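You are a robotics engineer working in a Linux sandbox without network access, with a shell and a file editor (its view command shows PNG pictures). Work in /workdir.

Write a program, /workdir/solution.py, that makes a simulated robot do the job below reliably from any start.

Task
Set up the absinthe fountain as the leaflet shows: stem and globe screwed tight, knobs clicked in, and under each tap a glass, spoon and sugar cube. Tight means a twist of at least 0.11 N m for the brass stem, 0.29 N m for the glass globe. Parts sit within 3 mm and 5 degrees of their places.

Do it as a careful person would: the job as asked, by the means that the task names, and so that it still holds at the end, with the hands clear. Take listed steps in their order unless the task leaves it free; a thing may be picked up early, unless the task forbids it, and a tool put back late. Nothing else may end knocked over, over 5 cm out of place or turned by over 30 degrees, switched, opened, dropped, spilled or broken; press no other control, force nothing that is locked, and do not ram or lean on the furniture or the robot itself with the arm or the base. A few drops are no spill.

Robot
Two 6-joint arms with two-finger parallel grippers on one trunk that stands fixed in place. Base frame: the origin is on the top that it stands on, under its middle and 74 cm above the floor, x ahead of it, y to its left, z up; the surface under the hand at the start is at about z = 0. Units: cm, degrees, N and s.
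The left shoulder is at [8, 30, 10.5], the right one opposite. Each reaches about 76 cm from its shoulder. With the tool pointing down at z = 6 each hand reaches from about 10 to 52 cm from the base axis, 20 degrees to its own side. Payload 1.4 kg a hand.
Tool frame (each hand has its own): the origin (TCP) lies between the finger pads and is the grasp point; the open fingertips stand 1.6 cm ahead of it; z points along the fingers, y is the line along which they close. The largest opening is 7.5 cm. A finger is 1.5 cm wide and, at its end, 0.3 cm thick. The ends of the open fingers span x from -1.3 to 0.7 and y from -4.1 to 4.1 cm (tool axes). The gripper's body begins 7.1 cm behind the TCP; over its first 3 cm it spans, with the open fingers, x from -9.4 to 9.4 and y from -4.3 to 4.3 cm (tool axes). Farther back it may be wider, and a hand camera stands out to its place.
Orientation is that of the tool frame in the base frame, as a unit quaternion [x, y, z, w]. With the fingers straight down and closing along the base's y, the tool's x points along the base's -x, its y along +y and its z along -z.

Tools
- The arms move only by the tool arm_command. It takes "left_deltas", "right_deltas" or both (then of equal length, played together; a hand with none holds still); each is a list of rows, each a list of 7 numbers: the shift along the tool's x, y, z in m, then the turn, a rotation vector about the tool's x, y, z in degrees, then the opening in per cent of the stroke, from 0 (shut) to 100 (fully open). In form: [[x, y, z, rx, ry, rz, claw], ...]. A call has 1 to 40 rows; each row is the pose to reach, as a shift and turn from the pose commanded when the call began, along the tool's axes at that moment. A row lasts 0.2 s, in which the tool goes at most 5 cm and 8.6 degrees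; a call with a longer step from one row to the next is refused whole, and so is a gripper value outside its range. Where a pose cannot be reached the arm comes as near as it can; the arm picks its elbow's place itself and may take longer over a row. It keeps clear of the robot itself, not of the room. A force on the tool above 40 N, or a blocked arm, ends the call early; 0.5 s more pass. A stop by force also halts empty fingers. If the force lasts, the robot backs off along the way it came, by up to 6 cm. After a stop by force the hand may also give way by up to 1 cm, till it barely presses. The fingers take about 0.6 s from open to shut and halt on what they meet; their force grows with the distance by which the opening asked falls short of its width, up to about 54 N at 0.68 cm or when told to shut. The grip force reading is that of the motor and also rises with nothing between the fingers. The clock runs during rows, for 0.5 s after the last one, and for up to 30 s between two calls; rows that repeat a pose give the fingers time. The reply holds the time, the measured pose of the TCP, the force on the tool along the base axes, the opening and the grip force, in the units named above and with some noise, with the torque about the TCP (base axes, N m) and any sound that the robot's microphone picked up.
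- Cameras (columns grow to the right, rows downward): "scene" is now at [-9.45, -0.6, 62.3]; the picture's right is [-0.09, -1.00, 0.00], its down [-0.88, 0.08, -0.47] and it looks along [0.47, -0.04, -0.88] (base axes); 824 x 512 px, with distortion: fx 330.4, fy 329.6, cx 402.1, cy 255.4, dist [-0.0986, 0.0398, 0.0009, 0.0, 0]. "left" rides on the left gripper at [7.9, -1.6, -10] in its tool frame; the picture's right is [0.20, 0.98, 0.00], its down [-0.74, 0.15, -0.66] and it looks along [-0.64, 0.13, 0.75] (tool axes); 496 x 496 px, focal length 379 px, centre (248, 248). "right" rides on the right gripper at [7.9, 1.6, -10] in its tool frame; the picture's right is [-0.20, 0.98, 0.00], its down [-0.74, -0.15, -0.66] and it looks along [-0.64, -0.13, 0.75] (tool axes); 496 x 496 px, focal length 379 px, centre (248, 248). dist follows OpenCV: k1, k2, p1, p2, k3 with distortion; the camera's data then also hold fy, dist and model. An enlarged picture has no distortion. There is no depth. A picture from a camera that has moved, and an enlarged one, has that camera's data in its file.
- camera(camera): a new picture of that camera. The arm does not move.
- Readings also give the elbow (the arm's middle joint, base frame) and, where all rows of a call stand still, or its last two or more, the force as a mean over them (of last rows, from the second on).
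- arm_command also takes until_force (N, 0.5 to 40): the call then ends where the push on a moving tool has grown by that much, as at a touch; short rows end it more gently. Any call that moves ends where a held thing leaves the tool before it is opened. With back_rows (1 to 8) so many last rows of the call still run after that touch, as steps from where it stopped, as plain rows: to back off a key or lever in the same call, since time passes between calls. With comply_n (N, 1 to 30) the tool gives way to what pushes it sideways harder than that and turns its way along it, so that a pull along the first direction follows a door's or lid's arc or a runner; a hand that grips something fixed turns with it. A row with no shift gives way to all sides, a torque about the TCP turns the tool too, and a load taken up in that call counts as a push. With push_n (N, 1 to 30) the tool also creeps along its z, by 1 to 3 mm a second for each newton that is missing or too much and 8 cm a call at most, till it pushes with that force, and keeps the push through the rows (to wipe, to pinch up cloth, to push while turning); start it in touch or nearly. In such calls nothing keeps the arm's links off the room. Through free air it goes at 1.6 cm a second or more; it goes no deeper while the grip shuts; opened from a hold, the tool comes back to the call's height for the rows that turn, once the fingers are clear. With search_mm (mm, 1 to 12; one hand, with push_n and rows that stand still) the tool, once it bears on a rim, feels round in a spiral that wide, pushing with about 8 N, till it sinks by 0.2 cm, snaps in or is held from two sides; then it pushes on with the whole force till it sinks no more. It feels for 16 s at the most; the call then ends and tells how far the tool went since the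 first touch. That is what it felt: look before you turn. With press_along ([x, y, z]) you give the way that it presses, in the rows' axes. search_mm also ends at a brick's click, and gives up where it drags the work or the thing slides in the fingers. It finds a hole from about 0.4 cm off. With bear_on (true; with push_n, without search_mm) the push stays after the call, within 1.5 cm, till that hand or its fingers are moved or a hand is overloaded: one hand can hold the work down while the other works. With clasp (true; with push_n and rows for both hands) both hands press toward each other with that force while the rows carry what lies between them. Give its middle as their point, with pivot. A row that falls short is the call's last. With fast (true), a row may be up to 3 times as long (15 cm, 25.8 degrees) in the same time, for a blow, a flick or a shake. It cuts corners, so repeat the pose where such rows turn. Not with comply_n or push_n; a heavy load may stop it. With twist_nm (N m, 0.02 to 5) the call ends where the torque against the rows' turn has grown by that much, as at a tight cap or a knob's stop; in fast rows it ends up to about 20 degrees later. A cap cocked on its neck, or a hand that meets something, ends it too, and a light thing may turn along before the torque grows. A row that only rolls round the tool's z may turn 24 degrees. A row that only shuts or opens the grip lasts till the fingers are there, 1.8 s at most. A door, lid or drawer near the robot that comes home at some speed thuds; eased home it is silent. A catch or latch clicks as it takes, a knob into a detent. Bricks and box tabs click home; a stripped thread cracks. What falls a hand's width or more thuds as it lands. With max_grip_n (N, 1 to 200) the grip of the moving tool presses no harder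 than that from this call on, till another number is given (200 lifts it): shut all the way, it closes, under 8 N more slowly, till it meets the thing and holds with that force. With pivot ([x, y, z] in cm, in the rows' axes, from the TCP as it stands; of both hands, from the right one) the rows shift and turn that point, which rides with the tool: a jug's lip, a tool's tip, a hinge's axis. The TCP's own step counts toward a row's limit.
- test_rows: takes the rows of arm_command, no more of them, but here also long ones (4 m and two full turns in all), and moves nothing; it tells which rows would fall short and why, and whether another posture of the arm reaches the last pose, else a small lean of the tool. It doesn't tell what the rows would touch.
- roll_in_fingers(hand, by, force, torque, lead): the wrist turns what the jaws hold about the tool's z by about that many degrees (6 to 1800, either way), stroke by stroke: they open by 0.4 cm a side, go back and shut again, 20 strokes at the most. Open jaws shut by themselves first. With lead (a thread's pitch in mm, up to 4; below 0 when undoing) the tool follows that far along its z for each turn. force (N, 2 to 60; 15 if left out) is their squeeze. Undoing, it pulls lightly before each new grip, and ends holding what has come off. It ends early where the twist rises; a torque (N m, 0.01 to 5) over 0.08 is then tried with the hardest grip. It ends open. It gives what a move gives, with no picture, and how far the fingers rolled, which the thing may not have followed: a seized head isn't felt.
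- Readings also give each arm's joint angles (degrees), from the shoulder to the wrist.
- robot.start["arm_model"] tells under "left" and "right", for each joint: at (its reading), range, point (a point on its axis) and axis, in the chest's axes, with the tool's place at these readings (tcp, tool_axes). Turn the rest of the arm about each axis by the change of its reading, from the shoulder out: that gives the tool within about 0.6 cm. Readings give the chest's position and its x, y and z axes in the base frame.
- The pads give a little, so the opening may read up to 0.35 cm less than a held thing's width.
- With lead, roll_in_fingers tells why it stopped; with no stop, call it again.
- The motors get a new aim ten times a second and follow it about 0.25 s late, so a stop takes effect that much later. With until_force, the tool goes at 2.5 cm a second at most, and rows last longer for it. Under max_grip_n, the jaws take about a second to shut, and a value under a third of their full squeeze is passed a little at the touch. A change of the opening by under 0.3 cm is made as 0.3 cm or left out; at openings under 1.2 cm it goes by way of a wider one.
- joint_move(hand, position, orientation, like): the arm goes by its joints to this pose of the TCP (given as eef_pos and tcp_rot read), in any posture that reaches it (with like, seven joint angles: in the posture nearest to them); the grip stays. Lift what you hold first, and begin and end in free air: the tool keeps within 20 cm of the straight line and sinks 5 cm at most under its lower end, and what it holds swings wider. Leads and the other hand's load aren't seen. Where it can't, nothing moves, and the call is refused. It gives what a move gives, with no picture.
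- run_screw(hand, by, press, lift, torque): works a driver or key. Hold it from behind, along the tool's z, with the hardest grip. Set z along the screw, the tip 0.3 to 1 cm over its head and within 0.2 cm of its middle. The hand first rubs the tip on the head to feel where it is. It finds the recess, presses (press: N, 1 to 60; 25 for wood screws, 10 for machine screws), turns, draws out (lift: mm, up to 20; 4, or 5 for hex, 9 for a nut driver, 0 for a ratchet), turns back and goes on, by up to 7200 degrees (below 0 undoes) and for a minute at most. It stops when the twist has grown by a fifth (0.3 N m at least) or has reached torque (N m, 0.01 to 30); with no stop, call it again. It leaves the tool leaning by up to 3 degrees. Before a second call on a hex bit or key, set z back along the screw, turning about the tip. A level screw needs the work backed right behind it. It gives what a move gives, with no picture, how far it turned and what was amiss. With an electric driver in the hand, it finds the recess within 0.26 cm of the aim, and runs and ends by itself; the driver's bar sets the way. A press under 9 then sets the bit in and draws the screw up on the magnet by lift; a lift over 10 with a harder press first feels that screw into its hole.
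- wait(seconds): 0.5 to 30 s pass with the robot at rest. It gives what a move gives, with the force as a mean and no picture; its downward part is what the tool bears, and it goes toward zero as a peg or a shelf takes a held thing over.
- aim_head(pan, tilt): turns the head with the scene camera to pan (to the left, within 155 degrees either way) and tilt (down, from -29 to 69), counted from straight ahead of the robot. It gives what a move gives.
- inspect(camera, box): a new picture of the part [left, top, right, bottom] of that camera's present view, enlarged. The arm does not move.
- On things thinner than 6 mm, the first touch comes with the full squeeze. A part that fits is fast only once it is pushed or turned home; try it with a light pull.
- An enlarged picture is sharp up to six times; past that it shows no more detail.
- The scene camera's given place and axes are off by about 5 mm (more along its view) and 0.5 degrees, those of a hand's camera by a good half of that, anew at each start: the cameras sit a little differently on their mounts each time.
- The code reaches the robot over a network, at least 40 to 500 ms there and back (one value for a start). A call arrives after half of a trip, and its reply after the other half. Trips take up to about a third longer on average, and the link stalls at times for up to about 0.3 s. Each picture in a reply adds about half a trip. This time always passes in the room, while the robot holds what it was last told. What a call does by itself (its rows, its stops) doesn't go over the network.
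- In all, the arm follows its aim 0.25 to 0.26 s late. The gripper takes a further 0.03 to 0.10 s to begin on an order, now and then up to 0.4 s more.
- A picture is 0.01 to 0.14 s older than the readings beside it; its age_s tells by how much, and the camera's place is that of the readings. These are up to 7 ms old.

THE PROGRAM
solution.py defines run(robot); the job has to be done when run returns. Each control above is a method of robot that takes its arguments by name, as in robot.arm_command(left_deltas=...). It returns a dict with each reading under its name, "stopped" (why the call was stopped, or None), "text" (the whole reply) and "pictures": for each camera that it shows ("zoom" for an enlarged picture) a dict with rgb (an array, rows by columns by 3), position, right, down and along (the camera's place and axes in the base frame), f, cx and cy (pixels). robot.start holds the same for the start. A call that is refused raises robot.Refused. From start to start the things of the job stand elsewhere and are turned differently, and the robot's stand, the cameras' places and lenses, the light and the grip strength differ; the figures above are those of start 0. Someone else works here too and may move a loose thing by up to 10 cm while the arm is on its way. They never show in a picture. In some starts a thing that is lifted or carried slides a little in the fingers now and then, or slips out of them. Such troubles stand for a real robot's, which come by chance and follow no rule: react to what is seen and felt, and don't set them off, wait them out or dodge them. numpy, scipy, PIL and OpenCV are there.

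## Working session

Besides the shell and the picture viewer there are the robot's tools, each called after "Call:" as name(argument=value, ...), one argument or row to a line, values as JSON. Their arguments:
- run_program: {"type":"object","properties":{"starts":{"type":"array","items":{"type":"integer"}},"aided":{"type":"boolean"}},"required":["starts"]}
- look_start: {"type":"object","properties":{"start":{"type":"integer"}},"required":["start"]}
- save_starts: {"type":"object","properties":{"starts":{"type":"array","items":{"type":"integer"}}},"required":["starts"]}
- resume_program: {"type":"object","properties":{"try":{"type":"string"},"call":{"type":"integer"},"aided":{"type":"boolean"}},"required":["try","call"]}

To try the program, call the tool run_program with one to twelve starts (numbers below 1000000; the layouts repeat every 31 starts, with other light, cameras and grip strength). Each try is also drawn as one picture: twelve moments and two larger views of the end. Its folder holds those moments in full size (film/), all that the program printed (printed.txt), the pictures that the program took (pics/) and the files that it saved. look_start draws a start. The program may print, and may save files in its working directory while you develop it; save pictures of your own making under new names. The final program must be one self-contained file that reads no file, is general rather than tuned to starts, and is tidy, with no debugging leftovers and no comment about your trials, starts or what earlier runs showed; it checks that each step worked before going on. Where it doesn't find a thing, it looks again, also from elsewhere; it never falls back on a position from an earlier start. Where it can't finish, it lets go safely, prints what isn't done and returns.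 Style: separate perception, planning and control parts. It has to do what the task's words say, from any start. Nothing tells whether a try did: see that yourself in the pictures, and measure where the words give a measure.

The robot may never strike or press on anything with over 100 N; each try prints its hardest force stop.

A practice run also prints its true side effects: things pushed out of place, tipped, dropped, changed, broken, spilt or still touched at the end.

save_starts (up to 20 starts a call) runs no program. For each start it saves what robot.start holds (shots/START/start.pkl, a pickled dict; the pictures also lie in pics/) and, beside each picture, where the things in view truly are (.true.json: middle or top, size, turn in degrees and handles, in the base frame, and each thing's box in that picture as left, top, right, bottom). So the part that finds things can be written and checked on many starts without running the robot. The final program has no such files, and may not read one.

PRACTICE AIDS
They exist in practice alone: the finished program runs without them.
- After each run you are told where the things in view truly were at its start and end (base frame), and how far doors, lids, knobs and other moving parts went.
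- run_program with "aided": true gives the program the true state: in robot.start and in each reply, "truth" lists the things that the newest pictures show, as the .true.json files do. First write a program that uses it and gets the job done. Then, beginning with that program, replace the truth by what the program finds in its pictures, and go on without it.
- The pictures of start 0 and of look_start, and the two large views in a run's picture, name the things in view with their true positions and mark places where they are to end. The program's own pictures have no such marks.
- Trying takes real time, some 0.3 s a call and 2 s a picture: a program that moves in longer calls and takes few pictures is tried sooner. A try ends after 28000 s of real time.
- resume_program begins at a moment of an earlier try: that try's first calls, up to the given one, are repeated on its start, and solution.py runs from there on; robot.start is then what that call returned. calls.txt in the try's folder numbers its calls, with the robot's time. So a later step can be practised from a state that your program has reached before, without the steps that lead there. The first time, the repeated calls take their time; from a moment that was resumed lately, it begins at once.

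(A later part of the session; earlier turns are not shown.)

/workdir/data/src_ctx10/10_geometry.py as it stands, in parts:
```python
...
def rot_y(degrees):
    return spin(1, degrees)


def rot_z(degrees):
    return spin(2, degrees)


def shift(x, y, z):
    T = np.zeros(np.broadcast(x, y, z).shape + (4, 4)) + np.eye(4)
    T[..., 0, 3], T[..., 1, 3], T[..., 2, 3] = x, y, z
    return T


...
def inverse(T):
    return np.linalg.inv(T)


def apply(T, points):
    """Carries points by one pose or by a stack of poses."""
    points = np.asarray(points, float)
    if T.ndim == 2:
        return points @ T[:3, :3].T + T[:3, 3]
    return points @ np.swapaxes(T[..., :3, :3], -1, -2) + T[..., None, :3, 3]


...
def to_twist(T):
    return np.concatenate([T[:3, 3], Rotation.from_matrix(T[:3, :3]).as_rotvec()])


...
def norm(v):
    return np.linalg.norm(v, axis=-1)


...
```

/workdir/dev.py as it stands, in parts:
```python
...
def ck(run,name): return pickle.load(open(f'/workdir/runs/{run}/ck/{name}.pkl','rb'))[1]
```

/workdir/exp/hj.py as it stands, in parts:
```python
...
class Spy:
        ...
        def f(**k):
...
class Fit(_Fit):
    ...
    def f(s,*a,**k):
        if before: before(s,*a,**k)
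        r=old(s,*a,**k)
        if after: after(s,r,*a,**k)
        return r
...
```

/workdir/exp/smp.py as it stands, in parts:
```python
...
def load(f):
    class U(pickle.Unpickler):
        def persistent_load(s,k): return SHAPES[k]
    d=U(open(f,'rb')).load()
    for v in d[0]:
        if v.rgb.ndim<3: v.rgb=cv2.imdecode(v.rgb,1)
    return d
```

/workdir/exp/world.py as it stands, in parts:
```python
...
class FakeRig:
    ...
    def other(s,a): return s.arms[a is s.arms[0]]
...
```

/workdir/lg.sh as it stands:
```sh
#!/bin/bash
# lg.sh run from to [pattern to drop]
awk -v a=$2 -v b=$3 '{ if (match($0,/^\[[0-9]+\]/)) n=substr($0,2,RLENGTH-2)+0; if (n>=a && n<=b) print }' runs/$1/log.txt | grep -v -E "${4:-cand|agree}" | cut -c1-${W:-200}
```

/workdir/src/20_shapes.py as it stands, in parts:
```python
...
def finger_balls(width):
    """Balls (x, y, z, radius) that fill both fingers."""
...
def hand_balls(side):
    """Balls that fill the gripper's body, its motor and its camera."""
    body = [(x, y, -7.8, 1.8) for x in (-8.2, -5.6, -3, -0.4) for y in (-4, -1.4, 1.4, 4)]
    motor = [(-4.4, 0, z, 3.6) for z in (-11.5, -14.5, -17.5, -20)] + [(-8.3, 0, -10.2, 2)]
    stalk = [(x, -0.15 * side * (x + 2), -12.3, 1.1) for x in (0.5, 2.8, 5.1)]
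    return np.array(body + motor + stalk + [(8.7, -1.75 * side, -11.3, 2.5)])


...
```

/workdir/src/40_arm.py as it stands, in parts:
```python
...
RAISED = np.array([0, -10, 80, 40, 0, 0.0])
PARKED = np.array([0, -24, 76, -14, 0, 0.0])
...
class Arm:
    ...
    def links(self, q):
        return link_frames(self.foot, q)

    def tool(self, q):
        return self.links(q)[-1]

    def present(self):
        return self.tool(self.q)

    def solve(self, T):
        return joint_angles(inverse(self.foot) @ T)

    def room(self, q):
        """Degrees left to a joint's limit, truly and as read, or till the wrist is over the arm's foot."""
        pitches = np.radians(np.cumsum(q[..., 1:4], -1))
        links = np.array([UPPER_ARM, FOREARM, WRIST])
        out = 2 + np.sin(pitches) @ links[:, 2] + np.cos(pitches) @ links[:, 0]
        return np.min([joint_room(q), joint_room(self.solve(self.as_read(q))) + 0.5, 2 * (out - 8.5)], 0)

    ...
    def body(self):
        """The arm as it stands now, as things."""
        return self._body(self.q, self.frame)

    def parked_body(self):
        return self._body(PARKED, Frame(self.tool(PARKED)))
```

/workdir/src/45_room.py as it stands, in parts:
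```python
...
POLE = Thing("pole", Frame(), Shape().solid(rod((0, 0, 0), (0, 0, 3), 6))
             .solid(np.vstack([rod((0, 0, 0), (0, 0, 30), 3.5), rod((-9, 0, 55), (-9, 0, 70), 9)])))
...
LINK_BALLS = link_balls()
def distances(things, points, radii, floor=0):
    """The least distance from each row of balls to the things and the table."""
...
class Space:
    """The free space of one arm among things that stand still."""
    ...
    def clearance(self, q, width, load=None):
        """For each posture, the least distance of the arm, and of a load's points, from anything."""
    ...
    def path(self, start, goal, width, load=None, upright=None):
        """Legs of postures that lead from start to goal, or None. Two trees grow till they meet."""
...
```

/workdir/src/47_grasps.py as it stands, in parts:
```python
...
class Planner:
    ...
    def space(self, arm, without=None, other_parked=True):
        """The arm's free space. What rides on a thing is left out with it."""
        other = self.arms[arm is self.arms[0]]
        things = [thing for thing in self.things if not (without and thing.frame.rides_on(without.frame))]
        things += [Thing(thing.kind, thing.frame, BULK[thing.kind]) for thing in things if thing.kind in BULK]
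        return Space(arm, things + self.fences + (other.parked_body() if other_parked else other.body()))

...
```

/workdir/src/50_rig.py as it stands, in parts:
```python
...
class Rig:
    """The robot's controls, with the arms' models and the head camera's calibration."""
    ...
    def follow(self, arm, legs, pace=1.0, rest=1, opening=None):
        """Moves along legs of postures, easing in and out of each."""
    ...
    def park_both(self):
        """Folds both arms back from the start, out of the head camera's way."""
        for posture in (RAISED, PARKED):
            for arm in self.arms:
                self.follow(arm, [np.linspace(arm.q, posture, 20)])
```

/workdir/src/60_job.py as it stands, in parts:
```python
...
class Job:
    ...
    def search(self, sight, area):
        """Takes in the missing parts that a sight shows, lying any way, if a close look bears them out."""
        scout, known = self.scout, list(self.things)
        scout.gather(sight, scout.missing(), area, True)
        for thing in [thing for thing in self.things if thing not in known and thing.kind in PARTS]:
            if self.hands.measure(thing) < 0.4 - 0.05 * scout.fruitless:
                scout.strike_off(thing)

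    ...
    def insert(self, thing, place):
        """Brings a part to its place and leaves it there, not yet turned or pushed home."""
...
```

```bash
cd /workdir; cat src/40_arm.py; grep -n -i -A6 'def glass_shape\|GLASS_PROFILE' src/20_shapes.py | head -40; cat > /tmp/a.py <<'E'
import sys; sys.path.insert(0,'/workdir/exp')
from world import *
for n in ('0418x','0428x','0508x'):
    J=ck('052_start5',n); a=J.rig.arms[1]; sp=J.planner.space(a)
    print(n,a.q.round(),a.present()[:3,3],a.present()[:3,2],a.present()[:3,0],'left',J.rig.arms[0].q.round())
    print([(t.kind,round(float(Space.clearance(types.SimpleNamespace(arm=a,things=[t],least_room=-5),a.q,7.5)[0]),1)) for t in [POLE]+J.rig.arms[0].parked_body()] if not a.snags.clear() else 0)
    print([f[0,:3,3].round(1) for f in a.links(a.q[None])])
E
./py /tmp/a.py
```

```text
# ------------------------------------------------------------------------------------------------
# Planning: the arms
# ------------------------------------------------------------------------------------------------

LOWER = np.array([-140, -88, 28, -88, -88, -118.0])
UPPER = np.array([140, 118, 175, 88, 88, 118.0])
RAISED = np.array([0, -10, 80, 40, 0, 0.0])
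PARKED = np.array([0, -24, 76, -14, 0, 0.0])
UPPER_ARM, FOREARM, WRIST = np.array([0, 0, 26.4]), np.array([-6, 0, 24.5]), np.array([0, 0, 7.4])
TOOL = np.array([4.4, 0, 16.63])

# How far an arm's readings may be off: the place and lean of its foot, then its six joints.
ARM_SPREAD = np.array([1.1, 0.7, 0.4, 0.5, 0.7, 0.3, 0.6, 0.6, 0.8, 2.6, 1.9, 2.6])
STIFFNESS = np.array([80, 80, 80, 10, 10, 10.0])   # of the joints, in N m a radian
ARM_PLAY = np.diag(np.square([0.08] * 3 + [math.radians(0.25)] * 3))


def link_frames(foot, q):
    """The frames of the six links and of the tool, for any number of postures."""
    q = np.moveaxis(np.asarray(q, float), -1, 0)
    joints = [rot_z(q[0]), shift(2, 0, 0) @ rot_y(q[1]), shift(*UPPER_ARM) @ rot_y(q[2]),
              shift(*FOREARM) @ rot_y(q[3]), shift(*WRIST) @ rot_x(q[4]), rot_z(q[5]), shift(*TOOL)]
    return list(itertools.accumulate(joints, np.matmul, initial=foot))[1:]


def joint_angles(T):
    """The postures that put the tool at poses given from the arm's foot, or as near as the arm gets."""
    wrist = T[..., :3, 3] - T[..., :3, :3] @ TOOL
    swing = np.degrees(np.arctan2(wrist[..., 1], wrist[..., 0]))
    M = rot_z(-swing) @ T
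    pitch = (np.arctan2(M[..., 0, 2], M[..., 2, 2]) + 1) % (2 * np.pi) - 1
    ahead, high = norm(wrist[..., :2]) - 2 - WRIST[2] * np.sin(pitch), wrist[..., 2] - WRIST[2] * np.cos(pitch)
    a, b = norm(UPPER_ARM), norm(FOREARM)
    bend = np.arccos(np.clip((ahead ** 2 + high ** 2 - a * a - b * b) / (2 * a * b), -1, 1))
    shoulder = np.arctan2(ahead, high) - np.arctan2(b * np.sin(bend), a + b * np.cos(bend))
    elbow = bend + math.atan2(-FOREARM[0], FOREARM[2])
    rest = [shoulder, elbow, pitch - shoulder - elbow, -np.arcsin(np.clip(M[..., 1, 2], -1, 1)),
            np.arctan2(M[..., 1, 0], M[..., 1, 1])]
    return np.stack([swing] + [np.degrees(angle) for angle in rest], -1)


def joint_room(q):
    return np.minimum(q - LOWER, UPPER - q).min(-1)


class Arm:
    """One arm: its readings, and what the cameras have shown about where it truly is."""

    def __init__(self, name, side):
        self.name, self.side = name, side
        self.foot = shift(6, 30 * side, 10.5)
        self.error, self.doubt = np.zeros(len(ARM_SPREAD)), np.diag(ARM_SPREAD ** 2)
        self.slack = np.eye(4)
        self.frame = Frame()
        self.lens = Frame(parent=self.frame)
        self.q = self.reading = self.width = self.aim = None
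        self.held = self.grip = self.source = None   # what it holds, how, and where that was taken from
        self.seat = None                             # the held thing's pose in the hand, and its covariance
        self.opening, self.engaged = OPENING, False
        self.snags, self.mishaps = [], []            # postures in which it met something, or anything went wrong
        self.palm = Thing("palm", self.frame, PALM)
        self.pedestal = Thing("pedestal", Frame(self.foot), PEDESTAL)
        self.guard = Thing("guard", Frame(self.foot), GUARD)
        self.lens_mount = Thing("lens mount", self.frame, lens_mount_shape(side))
        self.link_shapes = [Shape().solid(rod(a - 0.7 * r * unit(np.subtract(b, a)),
                                              b + 0.7 * r * unit(np.subtract(b, a)), r))
                            for _, a, b, r in LINKS]

    def read(self, reply):
        self.reading = pose_of(Rotation.from_quat(reply[self.name + "_tcp_rot"]).as_matrix(),
                               reply[self.name + "_eef_pos"])
        self.width = reply[self.name + "_width"]
        self._update()

    def _update(self):
        self.q = self._posture(self.error)
        self.frame.reset(self.present())

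    def _foot_as_read(self, error):
        return self.foot @ from_twist(np.concatenate([error[:3], np.radians(error[3:6])]))

    def _posture(self, error):
        """The true posture behind the present reading, if that has these errors."""
        return joint_angles(inverse(self._foot_as_read(error)) @ self.reading @ self.slack) - error[6:]

    def as_read(self, q):
        """What the tool's pose reads as when the arm truly stands in a posture."""
        return link_frames(self._foot_as_read(self.error), q + self.error[6:])[-1] @ inverse(self.slack)

    def links(self, q):
        return link_frames(self.foot, q)

    def tool(self, q):
        return self.links(q)[-1]

    def present(self):
        return self.tool(self.q)

    def solve(self, T):
        return joint_angles(inverse(self.foot) @ T)

    def room(self, q):
        """Degrees left to a joint's limit, truly and as read, or till the wrist is over the arm's foot."""
        pitches = np.radians(np.cumsum(q[..., 1:4], -1))
        links = np.array([UPPER_ARM, FOREARM, WRIST])
        out = 2 + np.sin(pitches) @ links[:, 2] + np.cos(pitches) @ links[:, 0]
        return np.min([joint_room(q), joint_room(self.solve(self.as_read(q))) + 0.5, 2 * (out - 8.5)], 0)

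    def _screws(self, q, point):
        """How each joint (rows) shifts a point of the tool, in m, and turns the tool."""
        frames = self.links(q)
        axes = np.stack([frame[..., :3, k] for frame, k in zip(frames, (2, 1, 1, 1, 0, 2))], -2)
        levers = point - np.stack([frame[..., :3, 3] for frame in frames[:6]], -2)
        return np.concatenate([np.cross(axes, levers / 100), axes], -1)

    def pressing(self, q, point, down, twist=0):
        """What to command so that the soft joints, held at q, press down on a point and twist clockwise."""
        return q - np.degrees(self._screws(q, point) @ [0, 0, down, 0, 0, twist] / STIFFNESS)

    def _sensitivity(self):
        """How the tool's true pose changes with each of the errors."""
        reading, columns = self.as_read(self.q), []
        for nudge in 0.01 * np.eye(len(self.error)):
            error = self.error + nudge
            changed = link_frames(self._foot_as_read(error), self.q + error[6:])[-1] @ inverse(self.slack)
            columns.append(to_twist(inverse(changed) @ reading) / 0.01)
        return np.column_stack(columns)

    def loosen(self):
        """Frees the tool's frame for a fit, as far as it is in doubt."""
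        self.slack = np.eye(4)
        self._update()
        J = self._sensitivity()
        self.frame.reset(spread=J @ self.doubt @ J.T + ARM_PLAY)

    def learn(self):
        """Takes what a fit made of the tool's frame into the arm's model; the slack takes the rest."""
        frame = self.frame
        gain = self.doubt @ self._sensitivity().T @ np.linalg.inv(frame.covariance)
        self.error = self.error + gain @ to_twist(inverse(frame.expected) @ frame.pose)
        self.doubt = self.doubt - gain @ (frame.covariance - frame.posterior) @ gain.T
        self.doubt = self.doubt + np.diag((0.02 * ARM_SPREAD) ** 2)
        self.slack = inverse(self.reading) @ self.as_read(self.solve(frame.pose))
        self._update()

    def fingers(self):
        return Thing("fingers", self.frame, fingers_shape(round(self.width, 1)))

    def _body(self, q, frame):
        frames = self.links(q)
        links = [Thing("link", Frame(frames[link[0]]), shape) for link, shape in zip(LINKS, self.link_shapes)]
        hand = [Thing(part.kind, frame, part.shape) for part in (self.palm, self.lens_mount, self.fingers())]
        return hand + links + [self.pedestal]

    def body(self):
        """The arm as it stands now, as things."""
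        return self._body(self.q, self.frame)

    def parked_body(self):
        return self._body(PARKED, Frame(self.tool(PARKED)))
250:def glass_shape():
251-    return Shape().lathe([(0, 0), (2.48, 0), (2.48, 0.3), (0.76, 0.92), (0.72, 2.5), (1.18, 3.3),
252-                          (1.87, 4.1), (2.1, 5.5), (2.5, 7.8), (2.9, GLASS_HEIGHT),
253-                          (0, GLASS_HEIGHT)], "green")
254-
255-
256-def globe_shape():
0418x [83. 40. 64. 68. 11. 56.] [11.39 14.77  6.04] [ 0.21  0.11 -0.97] [-0.87 -0.42 -0.24] left [ -0. -24.  76. -14.   0.   1.]
[('pole', 2.1), ('palm', 3.5), ('lens mount', 3.5), ('fingers', 3.5), ('link', 3.5), ('link', 3.5), ('link', 3.5), ('link', 3.5), ('link', 3.5), ('link', 3.5), ('pedestal', 3.1)]
[array([  6. , -30. ,  10.5]), array([  6.3, -28. ,  10.5]), array([  8.4, -11.2,  30.7]), array([11.6, 13.8, 30.6]), array([11.7, 14.8, 23.2]), array([11.7, 14.8, 23.2]), array([11.4, 14.8,  6. ])]
0428x [80. 31. 82. 50.  5. 55.] [11.61 14.72  4.87] [ 0.14  0.27 -0.95] [-0.89 -0.39 -0.24] left [  0. -24.  76. -13.   1.   0.]
[('pole', 2.5), ('palm', 2.5), ('lens mount', 2.5), ('fingers', 2.5), ('link', 2.5), ('link', 2.5), ('link', 2.5), ('link', 2.5), ('link', 2.5), ('link', 2.5), ('pedestal', 2.5)]
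[array([  6. , -30. ,  10.5]), array([  6.3, -28. ,  10.5]), array([  8.6, -14.6,  33.1]), array([12.8,  9.9, 28.9]), array([13.2, 12. , 21.8]), array([13.2, 12. , 21.8]), array([11.6, 14.7,  4.9])]
0508x [83. 35. 73. 54.  5. 55.] [ 9.9  17.22  6.3 ] [ 0.13  0.29 -0.95] [-0.88 -0.41 -0.24] left [ -2. -24.  76. -14.  -1.   2.]
[('pole', 2.3), ('palm', 3.5), ('lens mount', 3.5), ('fingers', 3.5), ('link', 3.5), ('link', 3.5), ('link', 3.5), ('link', 3.5), ('link', 3.5), ('link', 3.5), ('pedestal', 2.9)]
[array([  6. , -30. ,  10.5]), array([  6.3, -28. ,  10.5]), array([  8.2, -12.9,  32.1]), array([11.4, 12. , 30.2]), array([11.7, 14.3, 23.2]), array([11.7, 14.3, 23.2]), array([ 9.9, 17.2,  6.3])]
```

View /workdir/runs/052_start5/film.png

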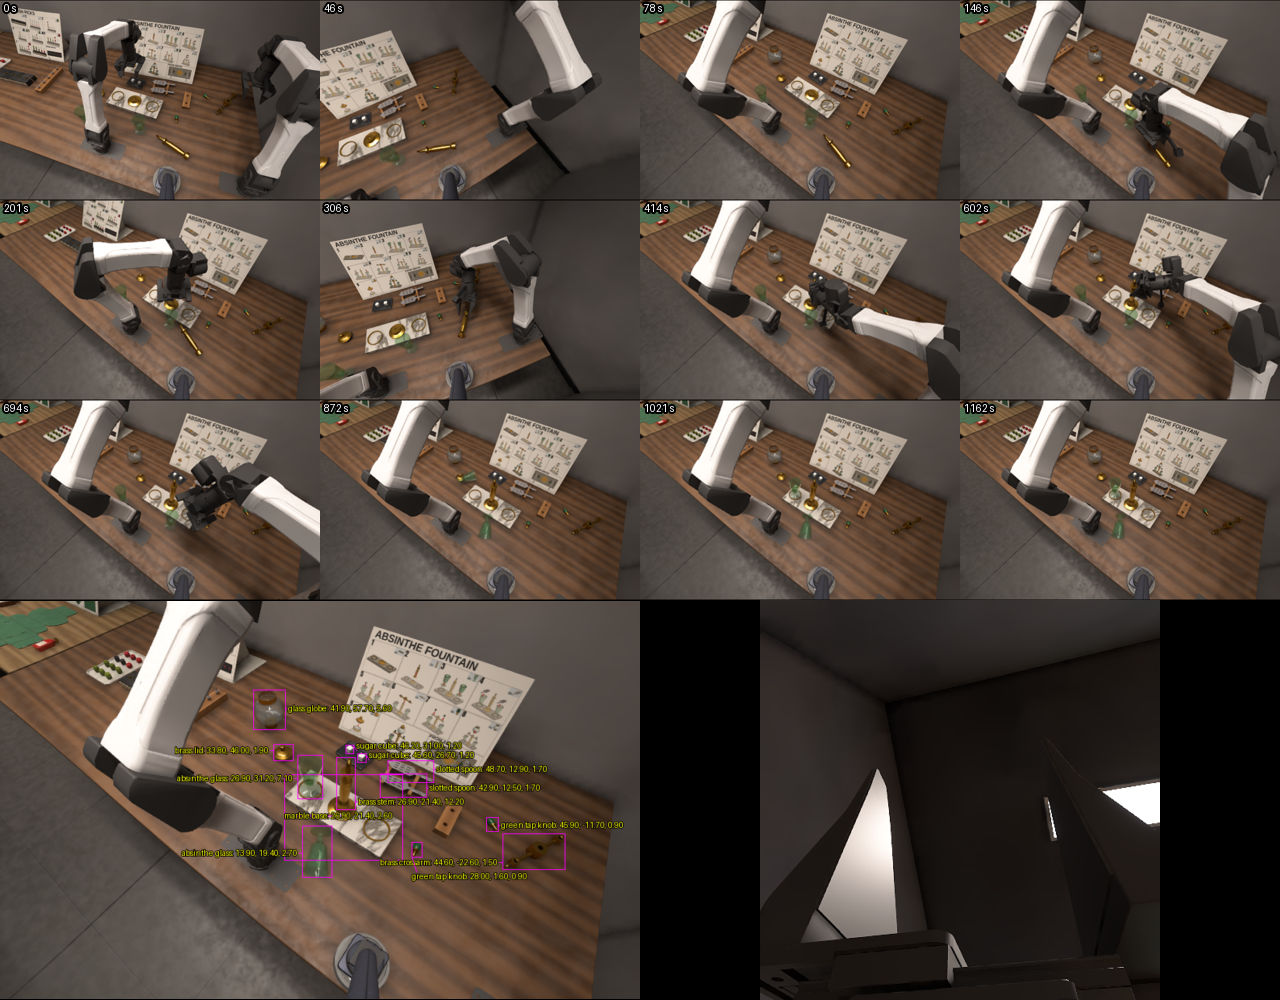

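```bash
cd /workdir; grep -n -A5 '^PEDESTAL\|^GUARD\|^LINKS\|^def hand_balls\|^PALM' src/20_shapes.py | cut -c1-170 | head -50; cat > exp/body.py <<'E'

import pickle
def run(robot):
    rig=Rig(robot); rig.park_both(); rng=np.random.default_rng(1); out=[]
    for arm in rig.arms[::-1]:
        rig.follow(arm,[np.linspace(arm.q,RAISED,20)]); other=rig.other(arm)
        n=60000
        T=shift(rng.uniform(6,24,n),-arm.side*rng.uniform(-14,28,n),rng.uniform(2,30,n))@rot_z(rng.uniform(-180,180,n))@rot_y(rng.uniform(110,200,n))@rot_z(rng.normal(0,40,n))
        q=arm.solve(T); ok=(arm.room(q)>8); T,q=T[ok],q[ok]
        sp=Space(arm,other.parked_body()); g=sp.clearance(q,7.5); sp2=Space(arm,[]); sp2.things=[]; g2=sp2.clearance(q,7.5)
        via=shift(14,0,3)@T; qv=arm.solve(via)
        ok=np.flatnonzero((g>0.3)&(g<3.99)&(g2>g+0.01)|((g>3.9)&(rng.random(len(g))<.08))); ok=[i for i in ok if arm.room(qv[i])>5][:170]
        for i in ok:
            rows=[]
            for P in list(arm.tool(np.linspace(arm.q,qv[i],5)[1:]))+[T[i]]:
                t=to_twist(inverse(arm.reading)@P); rows.append([*(t[:3]/100),*np.degrees(t[3:]),100])
            try: r=robot.test_rows(**{arm.name+'_deltas':np.array(rows).tolist()})['text']
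            except robot.Refused as e: r='REF '+str(e)
            out.append((arm.name,q[i],g[i],r))
        rig.follow(arm,[np.linspace(arm.q,PARKED,20)])
    pickle.dump(out,open('body.pkl','wb')); print(len(out),out[0][3][:300])
E
python build.py exp/body.py
```

```text
383:def hand_balls(side):
384-    """Balls that fill the gripper's body, its motor and its camera."""
385-    body = [(x, y, -7.8, 1.8) for x in (-8.2, -5.6, -3, -0.4) for y in (-4, -1.4, 1.4, 4)]
386-    motor = [(-4.4, 0, z, 3.6) for z in (-11.5, -14.5, -17.5, -20)] + [(-8.3, 0, -10.2, 2)]
387-    stalk = [(x, -0.15 * side * (x + 2), -12.3, 1.1) for x in (0.5, 2.8, 5.1)]
388-    return np.array(body + motor + stalk + [(8.7, -1.75 * side, -11.3, 2.5)])
--
391:PALM = Shape().solid(box_corners((-9.4, 0.9), (-5, 5), (-9, -6.2))).solid(rod((-4.4, 0, -9), (-4.4, 0, -20), 3.2))
392-
393-
394-def lens_mount_shape(side):
395-    shape = Shape().solid(rod((-1.6, 0, -12.5), (7, -1.5 * side, -12), 0.7))
396-    return shape.solid(rod((8.7, -1.75 * side, -13.2), (8.7, -1.75 * side, -9.8), 2))
--
400:LINKS = [(1, (0, 0, 0), (0, 0, 26.4), 4.1), (2, (-6, 0, 3), (-6, 0, 24.5), 3.9),
401-         (2, (0, -1.7, 0), (0, 1.7, 0), 4.4), (2, (-6, -1.7, 1.5), (-6, 1.7, 1.5), 4.2),
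402-         (3, (0, 0, 0), (0, 0, 7.4), 4.3), (3, (-4.5, 0, 6.6), (-8, 0, 7), 4.1)]
403-# The robot keeps its hands out of this space round an arm's foot.
404:GUARD = Shape().solid(rounded_box((-7, 5), (-11.2, 11.2), (-13, -3.5), 1)).solid(rod((0, 0, -5), (0, 0, 5), 6, sides=16))
405:PEDESTAL = Shape().solid(rod((0, 0, -10.5), (0, 0, 4), 5.5)).solid(box_corners((-6, 6), (-10, 10), (-10.5, -9)))
```

Call:
run_program(
  starts=[5],
  aided=true,
)

```text
start 5: the program ran to its end; ended at 128 s after 348 calls; force stops 0; side effects: none; picture: runs/053_start5/film.png
truly, at the start (base frame, cm): marble base middle [31.8, 24.4, 2.6], turned -94.0 degrees; brass crossarm middle [44.6, -22.6, 1.5], turned -31.0 degrees; brass lid middle [32.8, 45.7, 1.9], turned -26.0 degrees; absinthe glass middle [18.0, 16.6, 5.0], turned -45.0 degrees; slotted spoon middle [42.9, 12.5, 1.7], turned 4.0 degrees; sugar cube middle [46.2, 31.0, 1.2], turned -103.0 degrees; absinthe glass middle [15.4, 42.8, 5.0], turned 73.0 degrees; slotted spoon middle [48.7, 12.9, 1.7], turned 4.0 degrees; sugar cube middle [45.6, 26.7, 1.2], turned -93.0 degrees; brass stem middle [14.2, 1.0, 1.5], turned 69.0 degrees; green tap knob middle [45.9, -11.7, 0.9], turned -22.0 degrees; green tap knob middle [28.0, 1.6, 0.9], turned -64.0 degrees; sugar dish middle [45.9, 28.8, 0.4], turned -98.0 degrees; spoon rest middle [45.7, 14.0, 0.8], turned -86.0 degrees; fountain leaflet middle [62.8, 18.3, 13.3], turned -89.0 degrees; small wooden block middle [40.5, -1.5, 1.0], turned 0.0 degrees
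truly, at the end (base frame, cm): marble base middle [31.8, 24.4, 2.6], turned -94.0 degrees; brass crossarm middle [44.6, -22.6, 1.5], turned -31.0 degrees; brass lid middle [32.8, 45.7, 1.9], turned -26.0 degrees; absinthe glass middle [18.0, 16.6, 5.0], turned -45.0 degrees; slotted spoon middle [42.9, 12.5, 1.7], turned 4.0 degrees; sugar cube middle [46.2, 31.0, 1.2], turned -103.0 degrees; absinthe glass middle [15.4, 42.8, 5.0], turned 73.0 degrees; slotted spoon middle [48.7, 12.9, 1.7], turned 4.0 degrees; sugar cube middle [45.6, 26.7, 1.2], turned -93.0 degrees; brass stem middle [14.2, 1.0, 1.5], turned 69.0 degrees; green tap knob middle [45.9, -11.7, 0.9], turned -22.0 degrees; green tap knob middle [28.0, 1.6, 0.9], turned -64.0 degrees; glass globe middle [41.9, 57.7, 5.6], turned -85.0 degrees
340 every row is in reach
```

```bash
cd /workdir; cat > /tmp/a.py <<'E'
import sys; sys.path.insert(0,'/workdir/exp')
from world import *
import re
out=pickle.load(open('/workdir/runs/053_start5/body.pkl','rb'))
print(collections.Counter(re.sub(r'[\d.]+','#',o[3])[:110] for o in out).most_common(8))
R=FakeRig(); rows=[]
for name,q,g,r in out:
    a=R.arms[name=='right']; fr=a.links(q[None]); hb=np.vstack([finger_balls(7.5),hand_balls(a.side)])
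    H=apply(fr[-1],hb[:,:3])[0]; dh=norm(H[:,:2])-hb[:,3]
    L=np.concatenate([apply(fr[l],c)[0] for l,c,_ in LINK_BALLS]); lr=np.concatenate([r_ for _,_,r_ in LINK_BALLS]); dl=norm(L[:,:2])-lr
    o=R.other(a); dp=distances([o.guard],H[None],hb[:,3],-50)[0]
    do=distances(o.parked_body(),np.vstack([H,L])[None],np.append(hb[:,3],lr),-50)[0]
    rows.append(('body' in r and 'row 5' in r and not re.search('row [1-4]',r),'body' in r,dh.min(),H[dh.argmin(),2],dl.min(),L[dl.argmin(),2],dp,do,g))
rows=np.array(rows,float); print(rows[:,:2].sum(0))
print('bad: hand, z, limb, z, guard, other, g'); b=rows[rows[:,0]>0]; print(b[np.argsort(-np.minimum(b[:,2],b[:,4]))][:22,2:].round(1))
ok=rows[rows[:,1]==0]; print('ok min hand',np.sort(ok[:,2])[:12],'limb',np.sort(ok[:,4])[:12],'guard',np.sort(ok[:,6])[:8])
E
./py /tmp/a.py
```

```text
[('every row is in reach', 332), ("right hand would fall short: row # (row #: the arm would meet the robot's body; short by # cm and # degrees; n", 5), ("left hand would fall short: row # (row #: the arm would meet the robot's body; short by # cm and # degrees; no", 3)]
[8. 8.]
bad: hand, z, limb, z, guard, other, g
[[12.5 11.3 10.6 37.1 -1.2  1.5  1.5]
 [15.5 10.4  9.7 36.4 -1.   0.8  0.8]
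 [10.7  6.6  8.6 36.3 -1.8  0.4  0.4]
 [13.1  9.9  7.3 33.4 -0.9  1.7  1.7]
 [ 8.3  5.4  6.6 28.3 -2.2  2.1  2.1]
 [11.7 20.2  4.9 29.8 -2.7  0.3  0.3]
 [ 6.7 20.8  4.6 25.3 -1.2  3.3  0.5]
 [16.  20.5  4.4 32.2 -4.2  0.6  0.6]]
ok min hand [3.48 3.59 3.69 3.74 3.74 3.74 3.76 3.77 3.8  3.82 3.85 3.85] limb [2.95 3.47 3.58 3.6  3.61 3.84 3.91 3.96 4.05 4.1  4.1  4.1 ] guard [-2.09 -0.8  -0.39 -0.34 -0.19 -0.04  0.23  0.37]
```

```bash
cd /workdir; W=140 ./lg.sh 052_start2 535 560 'fit|agree|ease|park|rise|REVIEW|TRUE|revise (stem|glass|spoon)' | head -24; echo ...; W=140 ./lg.sh 052_start2 668 707 'fit|agree|ease|park|rise|REVIEW|TRUE|revise' | head -24; echo ...;  W=140 ./lg.sh 052_start2 1095 1277 'fit|agree|ease|park|rise|REVIEW|TRUE|revise (stem|glass|spoon|cube|knob|cross)' | awk '/cand/{if($4<0.2)next}1' | head -50
```

```text
[535] DROP cube row 7 from [46.8 18.1  3.4] at [52.4 15.9 18.9] -> [52.9, 14.1, 0.8] tilt 0
[535]   ^ at fill>insert>bring>carry>carry>travel>follow>rows
[535] SETBACK the cube is not where it was
[535] let_go left
[538]
[538] == PLACE cube cpu 175
[538] look again ['cube']
[540]     revise cube 0.00 seen 0.00  
[540]    cand cube 0.00 [37.8 26.6  0.8]
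[540]    cand cube 0.36 [52.8 14.2  0.8]
[540]     revise cube 0.00 seen 0.00  
[540]    cand cube 0.00 [45.  25.2  0.8]
[541]     revise cube 0.00 seen 0.00  
[541]    cand cube 0.00 [42.3  2.7  0.8]
[545]     revise cube 0.00 seen 0.00  
[545]    cand cube 0.00 [37.8 26.6  0.8]
[546]    cand cube 0.46 [52.9 14.1  0.8]
[547]     revise cube 0.27 seen 1.00  
[547]    cand cube 0.02 [49.   2.6  0.8]
[547]     revise cube 0.00 seen 0.00  
[547]    cand cube 0.00 [42.3  2.7  0.8]
[549]     revise cube 0.11 seen 0.82  
[549]    cand cube 0.39 [33.8 -1.1  2.9]
[550]     revise cube 0.24 seen 1.00  
...
[668]
[668] == PLACE cube cpu 224
[668] look again ['cube']
[670]    cand cube 0.38 [33.8 -1.1  2.9]
[671]    cand cube 0.00 [37.5 26.4  0.8]
[671]    cand cube 0.00 [36.2 25.1  2.9]
[671]    cand cube 0.00 [42.   0.3  0.8]
[675]    cand cube 0.37 [32.9 -1.7  2.9]
[676]    cand cube 0.35 [48.8  3.   0.8]
[676]    cand cube 0.31 [35.3 20.6  2.9]
[676]    cand cube 0.00 [42.5  2.1  0.8]
[680]    cand cube 0.00 [38.4 25.5  0.8]
[681]    cand cube 0.48 [34.2 -1.7  2.9]
[682]    cand cube 0.38 [35.3 14.3  2.9]
[683]    cand cube 0.00 [39.8  2.1  0.8]
[686]    cand cube 0.49 [35.3 -0.9  2.9]
[687]    cand cube 0.40 [36.1 10.   2.9]
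[688]    cand cube 0.28 [27.1 11.4  2.9]
[689]    cand cube 0.00 [30.7 22.7  2.9]
[693]    cand cube 0.31 [26.8 22.9  2.9]
[693]    cand cube 0.00 [30.8 25.8  0.8]
[694]    cand cube 0.00 [37.1 34.8  0.8]
[695]    cand cube 0.06 [26.8 18.6  4. ]
[699]    cand cube 0.82 [53.  14.1  0.8]
...
[1095] DROP globe row 7 from [48.2 46.4  8.2] at [48.7 35.4 21.7] -> [49.0, 37.8, 5.6] tilt 0
[1095]   ^ at fill>insert>bring>carry>carry>travel>follow>rows
[1095] SETBACK the globe is not where it was
[1095] let_go left
[1098]
[1098] == PLACE globe cpu 354
[1098] look again ['globe']
[1100]     revise globe 0.34 seen 0.77  est-true [ 0.97  0.64 -0.87]
[1100]    cand globe 0.48 [49.7 38.5  4.7]
[1100]     revise globe 0.40 seen 0.74  est-true [ 0.87  0.56 -0.88]
[1100]    cand globe 0.59 [49.6 38.4  4.7]
[1100] measure globe[49.6 38.4  4.7]
[1106]     revise globe 0.26 seen 3.00  est-true [ 0.87  0.56 -0.88]
[1110]     revise globe 0.40 seen 1.00  est-true [ 1.01  0.82 -0.87]
[1110]    cand globe 0.47 [49.8 38.6  4.7]
[1110]     revise globe 0.35 seen 1.00  est-true [ 0.83  0.6  -0.88]
[1110]    cand globe 0.55 [49.6 38.4  4.7]
[1110] measure globe[49.6 38.4  4.7]
[1116]     revise globe 0.28 seen 3.00  est-true [ 0.83  0.6  -0.88]
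[1118]     revise globe 0.34 seen 1.00  est-true [ 0.92  0.67 -0.87]
[1118]    cand globe 0.45 [49.7 38.5  4.7]
[1118]     revise globe 0.38 seen 1.00  est-true [ 0.87  0.56 -0.88]
[1118]    cand globe 0.54 [49.6 38.4  4.7]
[1118] measure globe[49.6 38.4  4.7]
[1124]     revise globe 0.30 seen 3.00  est-true [ 0.87  0.56 -0.88]
[1128]     revise globe 0.15 seen 0.55  
[1129]     revise globe 0.17 seen 0.97  
[1129]    cand globe 0.21 [27.1  7.7  6.9]
[1130]     revise globe 0.28 seen 0.50  
[1130]     revise globe 0.27 seen 0.44  
[1130]    cand globe 0.29 [40.3 11.   4.8]
[1134]     revise globe 0.39 seen 1.00  est-true [ 1.26  0.56 -0.87]
[1134]    cand globe 0.55 [50.  38.4  4.7]
[1134] measure globe[50.  38.4  4.7]
[1142]     revise globe 0.22 seen 3.00  est-true [ 1.26  0.56 -0.87]
[1147]     revise globe 0.24 seen 0.97  
[1150]     revise globe 0.10 seen 0.61  
[1150]     revise globe 0.12 seen 0.79  
[1151]     revise globe 0.10 seen 0.71  
[1154]     revise globe 0.14 seen 1.00  
[1154]    cand globe 0.25 [30.  87.8  4.7]
[1154]     revise globe 0.11 seen 1.00  
[1154]    cand globe 0.26 [30.  87.5  4.7]
[1155]     revise globe 0.12 seen 0.92  
[1155]    cand globe 0.24 [26.8 91.5  4.7]
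[1158]     revise globe 0.13 seen 0.77  
[1158]     revise globe 0.16 seen 0.84  
[1159]     revise globe 0.20 seen 0.90  
[1162]     revise globe 0.27 seen 0.76  est-true [ 1.03  0.33 -0.87]
[1162]    cand globe 0.29 [49.8 38.1  4.7]
```

```bash
cd /workdir; cat src/35_search.py; W=140 ./lg.sh 052_start2 265 331 'fit|agree|ease|park|rise|REVIEW|TRUE|cand|revise stem' | head -40
```

```text
# ------------------------------------------------------------------------------------------------
# Perception: searching pictures for things
# ------------------------------------------------------------------------------------------------

def ramp(value, none, full):
    return np.clip((value - none) / (full - none), 0, 1)


def table_colour(view):
    """The table's colour in a view: the middle one of the brownish colours."""
    colours = np.log(view.blurred(0.7)[::4, ::4].reshape(-1, 3) + 8)
    red, yellow = -np.diff(colours).T
    brown = (red > 0.12) & (yellow > 0.1) & (yellow < 2 * red)
    return np.median(colours[brown] if brown.mean() > 0.03 else colours, 0)


def tint_maps(view, table):
    """How much each pixel looks like each tint, "none" being the bare table.

    Colours count from the table's, so that the light and the camera's cast drop out.
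    """
    level = np.log(view.blurred(0.7) + 8) - table
    light, red, yellow = level.mean(2), level[..., 0] - level[..., 1], level[..., 1] - level[..., 2]
    grey = ramp(red, -0.08, -0.16) * ramp(yellow, -0.06, -0.15)
    greenish = ramp(red + 0.15 * light, -0.13, -0.22)
    maps = {"none": ramp(np.abs(red), 0.16, 0.11) * ramp(np.abs(yellow), 0.18, 0.13) * ramp(light, -0.9, -0.6),
            "brass": ramp(yellow - 0.9 * red, 0.16, 0.28) * (1 - greenish),
            "green": greenish * ramp(yellow, -0.09, -0.02),
            "white": grey * ramp(light, -0.1, 0.3),
            "sugar": grey * ramp(light, -0.1, 0.3),
            "steel": grey * ramp(light, -0.3, 0),
            "clear": ramp(red, -0.06, -0.13) * ramp(yellow, 0, -0.08) * ramp(light, 0.7, 0.5),
            "dark": grey * ramp(light, 0.1, -0.15),
            "wood": ramp(yellow, 0.06, 0.13) * ramp(red, -0.03, 0.02) * ramp(yellow, 0.38, 0.28)}
    return np.array([maps[name] for name in TINTS])


def tint_at(maps, tints, pixels):
    columns, rows = np.moveaxis(pixels.astype(int), -1, 0)
    kept_rows, kept_columns = rows.clip(0, maps.shape[1] - 1), columns.clip(0, maps.shape[2] - 1)
    return maps[tints, kept_rows, kept_columns] * (kept_rows == rows) * (kept_columns == columns)


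def grain(kind):
    """The step in which a thing's place is searched for."""
    return 0.8 if kind == "globe" else max(0.45, np.ptp(SHAPES[kind].bounds, axis=0).max() / 32)


@functools.cache
def silhouette(kind, toward_eye):
    """Points just inside and just outside a thing's silhouette as seen from afar, and the tints inside."""
    sight = unit(toward_eye)
    rows = SHAPES[kind].outline(200 * sight)
    rows = rows[rows[:, 10] > 0]
    rows = rows[np.linspace(0, len(rows) - 1, 90).astype(int)]
    across = unit(np.cross(rows[:, 3:6], sight))
    across *= grain(kind) * np.sign((across * rows[:, 6:9]).sum(1, keepdims=True))
    inner, outer = rows[:, :3] - 0.7 * across, rows[:, :3] + 1.1 * across
    bare = ~hidden_by([Thing(kind, Frame())], outer - 50 * sight, 1e4 * sight)
    return np.array([inner[bare], outer[bare]]), rows[bare, 9].astype(int)


def contrasts(view, maps, kind, pose, shifts):
    """How well the colours show a thing's silhouette when it is shifted from a pose by each of the shifts."""
    eye = apply(inverse(pose), view.frame.world[:3, 3] - shifts.mean(0)) - SHAPES[kind].bounds.mean(0)
    probes, tints = silhouette(kind, tuple(np.round(7 * unit(eye))))
    scores, alive = np.zeros(len(shifts)), np.arange(len(shifts))
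    for every in (6, 1):
        pixels = view.project(apply(pose, probes[:, ::every]) + shifts[alive, None, None])[0]
        inner, outer = np.moveaxis(tint_at(maps, tints[::every], pixels), 1, 0)
        scores[alive] = (inner * (1 - 0.9 * outer)).mean(1)
        alive = np.flatnonzero(scores > 0.2)
    return scores


def floor_under(spots, things):
    """The height on which a part would lie at each spot."""
    heights = np.zeros(len(spots))
    for thing in things:
        if thing.kind in FLOORS:
            local = apply(inverse(thing.pose), spots)[:, :2]
            heights[(np.abs(local) < thing.shape.bounds[1, :2]).all(1)] = FLOORS[thing.kind]
    return heights


def sightings(view, maps, kind, attitudes, area, known, count=6):
    """The likeliest poses at which a view may show a thing. The area is given by two corners."""
    shape, step, eye, found = SHAPES[kind], grain(kind), view.frame.world[:3, 3], []
    spots = np.stack(np.meshgrid(*[np.arange(*limits, step) for limits in np.transpose(area)], 0), -1).reshape(-1, 3)
    spots[:, 2] = floor_under(spots, known) if kind in PARTS and kind != "spoon" else 0
    main_tint = np.bincount(silhouette(kind, (3, 3, 6))[1]).argmax()
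    blur = max(0.6, 0.3 * np.median(np.ptp(shape.bounds, axis=0))) * view.f / norm(eye - spots.mean(0))
    nearby = cv2.GaussianBlur(maps[main_tint], (0, 0), blur)[None]
    for attitude in attitudes:
        middles = spots + apply(attitude, shape.bounds.mean(0))
        chosen = np.flatnonzero(tint_at(nearby, 0, view.project(middles)[0]) > 0.1)
        chosen = chosen[~hidden_by(view.blockers, middles[chosen], eye)]
        for thing in known:
            chosen = chosen[thing.shape.distance(apply(inverse(thing.pose), middles[chosen])) > -0.1]
        period = 360 // len(TURNS[kind]) if abs(attitude[2, 2]) > 0.99 else 360
        turn = min(70 * step / norm(apply(attitude, shape.corners)[:, :2]).max(), 20)
        poses = rot_z(np.arange(0, period, turn)) @ attitude
        cells = np.unique(np.round(4 * unit(eye - middles[chosen])), axis=0, return_inverse=True)[1].ravel()
        for cell in np.unique(cells):
            shifts = spots[chosen[cells == cell]]
            scores = np.array([contrasts(view, maps, kind, pose, shifts) for pose in poses])
            for i, j in zip(*np.unravel_index(np.argsort(-scores, axis=None)[:150], scores.shape)):
                if scores[i, j] > 0.25:
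                    found.append((scores[i, j], Thing(kind, Frame(shift(*shifts[j]) @ poses[i]))))
    kept, passed = [], []
    for _, thing in sorted(found, key=lambda item: -item[0]):
        if len(kept) < count and not any(alike(kind, thing.pose, pose, 6 * step, 50) for pose in passed):
            passed.append(thing.pose)
            kept += [] if intrudes(thing, known, 1 + step) else [thing]
    return kept


def intrudes(thing, others, depth):
    """Whether a thing and another would stick into each other, by this depth or with a good part."""
    for other in others:
        apart = norm(other.middle - thing.middle)
        for a, b in ((thing, other), (other, thing)) if apart < 45 else ():
            gaps = b.shape.distance(apply(inverse(b.pose) @ a.pose, a.shape.skin))
            if gaps.min() < -depth or (gaps < -0.1 * depth).mean() > 0.3 or (a.kind == b.kind and apart < 1.4):
                return True
    return False


def misfit(kind, pose, goal):
    """Distance and angle between two poses of a thing, leaving out turns that change nothing."""
    middle = SHAPES[kind].bounds.mean(0)
    if len(TURNS[kind]) > 4:
        angle = lean(inverse(goal) @ pose)
    else:
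        angle = min(gap(pose, goal @ turn)[1] for turn in TURNS[kind])
    return norm(apply(pose, middle) - apply(goal, middle)), angle


def alike(kind, pose, other, distance, angle):
    apart, turned = misfit(kind, pose, other)
    return apart < distance and turned < angle


def likeness(view, maps, thing, others):
    """How well a view shows a thing: by its colours, and by edges all round it with the right tint inside."""
    trace, eye = Trace(view, thing, others), view.frame.world[:3, 3]
    if not trace.usable or trace.visible < 0.4:
        return 0.0
    trace.find_edges(4 * trace.noise + 2)
    points, step = trace.points(), 0.6 * grain(thing.kind)
    pixels, across = view.project(points)[0], max(1.5, step * trace.scale) * trace.normals
    beside = points + step * trace.normals @ view.frame.world[:3, :2].T
    bare = trace.rim & ~hidden_by([thing], beside + 30 * unit(beside - eye), eye)
    tinted = tint_at(maps, trace.tints, pixels - across) * (1 - 0.7 * tint_at(maps, trace.tints, pixels + 1.6 * across))
    scores = trace.misses(1.2 * trace.noise)[1] * (0.25 + 0.75 * tinted)
    sides = np.argsort(np.arctan2(*(pixels - pixels.mean(0))[bare].T))
    if len(sides) < 10:
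        return 0.0
    worst = min(scores[bare][side].mean() for side in np.array_split(sides, 5))
    edges = scores[bare].mean() * (0.7 + 0.3 * min(1, 2.5 * worst)) * min(1, 0.5 + 0.7 * trace.visible)
    return (edges + contrasts(view, maps, thing.kind, thing.pose, np.zeros((1, 3)))[0]) / 2
[265] let_go left
[269]     revise glass 0.69 seen 1.72 MOVED 0.00,0.0 est-true [0.08 0.06 0.05]
[269]
[269] == PLACE glass cpu 85
[270] take glass[19.8 37.2  2.7] left tilt 60 at [0. 0. 9.]
[270] reach glass[19.8 37.2  2.7] left tilt 60 at [0. 0. 9.] 
[276]    width 5.47
[280]     revise glass 0.79 seen 1.68  est-true [-0.13 -0.01  0.11] w 5.47
[280] carry left goal[31.9 21.5  2.1]
[283] DROP glass row 6 from [19.8 37.1  4.9] at [30.  34.4 14.4] -> [16.1, 21.0, 2.7] tilt 88
[283]   ^ at fill>insert>bring>carry>carry>travel>follow>rows
[283] SETBACK the glass is not where it was
[283] let_go left
[286]     revise glass 0.69 seen 1.00 MOVED 0.00,0.0 est-true [0.04 0.05 0.05]
[286]
[286] == PLACE glass cpu 88
[286] look again ['glass']
[288] measure glass[15.7 20.8  2.7]
[295] still missing []
[297] take glass[15.7 20.8  2.7] right tilt 115 at [-0.3  0.   5.4]
[297] reach glass[15.7 20.8  2.7] right tilt 115 at [-0.3  0.   5.4] 
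[303]    width 4.5
[307]     revise glass 0.22 seen 1.08   w 4.57
[307]   ^ at fill>insert>bring>take>look_in_hand
[307] SETBACK the glass is not seen in the hand
[308] stopped: stopped in row 1 (right hand): the held thing left the tool; the commanded pose is now the measured one
[308] == PLACE glass cpu 103
[308] carry right goal[16.5 -1.3  2.5]
[309] set_down right goal[16.5 -1.3  2.5]
[309] line_up right goal[16.5 -1.3  2.5] 0.70  0.40
[309]   ^ at fill>insert>bring>set_down>line_up>look_in_hand
[309] SETBACK the glass is not where it was
[309] let_go right
[312]     revise glass 0.00 seen 0.00 MOVED 0.01,0.1 est-true [0.07 0.05 0.05]
[312]
[312] == PLACE glass cpu 105
[312] look again ['glass']
[319]     revise glass 0.39 seen 1.00  
[319]     revise glass 0.34 seen 0.49  est-true [-0.02  0.22 -0.  ]
[319] measure glass[15.5 21.9  2.7]
```

```bash
cd /workdir; grep -n -A12 '^RESTS' src/20_shapes.py; sed -n '/^def agreement/,$p' src/30_vision.py; grep -n -A16 '^def stand\|^def askew\|^def level_scatter' src/*.py | cut -d- -f3- | head -50
```

```text
347:RESTS = {kind: [np.eye(4)] for kind in SHAPES} | {kind: resting_poses(SHAPES[kind], leans) for kind, leans in {
348-    "stem": (90, 0), "knob": (90,), "glass": (0, 90), "globe": (0, 60, 85, 120)}.items()}
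349:RESTS["spoon"].insert(0, shift(0, 0, REST_HEIGHT))
350-
351-# The heights at which things lie on other things.
352-FLOORS = {"base": SLAB_TOP, "dish": DISH_FLOOR}
353-
354-# Cross sections of a finger in the tool frame: z, the two limits of x, and the two limits of y
355-# counted from the gripping face.
356-FINGER = np.array([[-6.5, 0.78, -9.4, 0.6, 2.7], [-5, 0.78, -6.7, 0.42, 2.3], [-3, 0.79, -4.41, 0.19, 1.47],
357-                   [-1.5, 0.8, -3.08, 0.1, 0.8], [0, 0.76, -1.72, 0.01, 0.53], [1, 0.76, -0.85, 0, 0.34],
358-                   [1.6, 0.7, -0.35, 0.01, 0.28]])
359-OPENING = 7.5
360-
361-
def agreement(views, thing, others):
    """The share of a thing's visible outline that the views bear out, and how much of it is visible."""
    borne = seen = 0.0
    for view in views:
        trace = Trace(view, thing, others)
        if trace.usable and trace.rim.any():
            trace.find_edges(4 * trace.noise + 2)
            borne += trace.visible * trace.misses(1.2 * trace.noise)[1][trace.rim].mean()
            seen += trace.visible
    return borne / max(seen, 1e-6), seen


def revise(views, thing, others, spread):
    """Tries whether a thing has strayed by about this spread, or by three times as much.

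    The farther off a pose is, the better the views must bear it out. Returns the agreement in the end.
    """
    frame = thing.frame
    start, kept = frame.pose, (frame.pose, frame.covariance)
    borne, seen = agreement(views, thing, others)
    merit = borne
    for factor, good_enough in ((1, 0.85), (3, 0.55)):
        if borne < good_enough:
            frame.reset(start)
            for scale in (factor, 0.5):
                frame.reset(spread=spread * scale ** 2)
                Fit([(view, thing) for view in views], others)
            better, shown = agreement(views, thing, others)
            move = to_twist(inverse(start) @ frame.pose)
            doubt = 0.04 + 0.04 * math.sqrt(move @ np.linalg.solve(spread, move))
            if better - doubt > merit and better > 0.48 and shown > 0.8 * seen:
                merit, borne, seen, kept = better - doubt, better, shown, (frame.pose, frame.posterior)
    frame.reset(*kept)
    return borne, seen
src/30_vision.py:62:def level_scatter(thing, spread):
    """Covariance of a thing's pose from spreads along and about the room's axes through its middle."""
    return scatter(spread, inverse(thing.pose) @ shift(*thing.middle))


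src/30_vision.py:67:def stand(thing, pose, slide, turn):
    """Says that a thing rests at about this pose: it may be off sideways and about the vertical."""
    thing.frame.parent = None
    thing.frame.reset(pose)
    thing.frame.reset(spread=level_scatter(thing, (slide, slide, 0.02, 0.15, 0.15, turn)))


src/30_vision.py:74:def askew(thing):
    """Covariance of the pose of a thing that may have fallen and lie aslant on something."""
    return level_scatter(thing, (0.4, 0.4, 0.45, 4, 4, 3))


def camera_pose(picture):
    axes = np.column_stack([picture["right"], picture["down"], picture["along"]])
    u, _, v = np.linalg.svd(axes)
    return pose_of(u @ v, picture["position"])


class View:
    """A picture without distortion, taken from a camera frame."""

    def __init__(self, picture, frame, blockers=()):
        self.frame, self.blockers = frame, list(blockers)
        self.rgb = np.ascontiguousarray(picture["rgb"])
```

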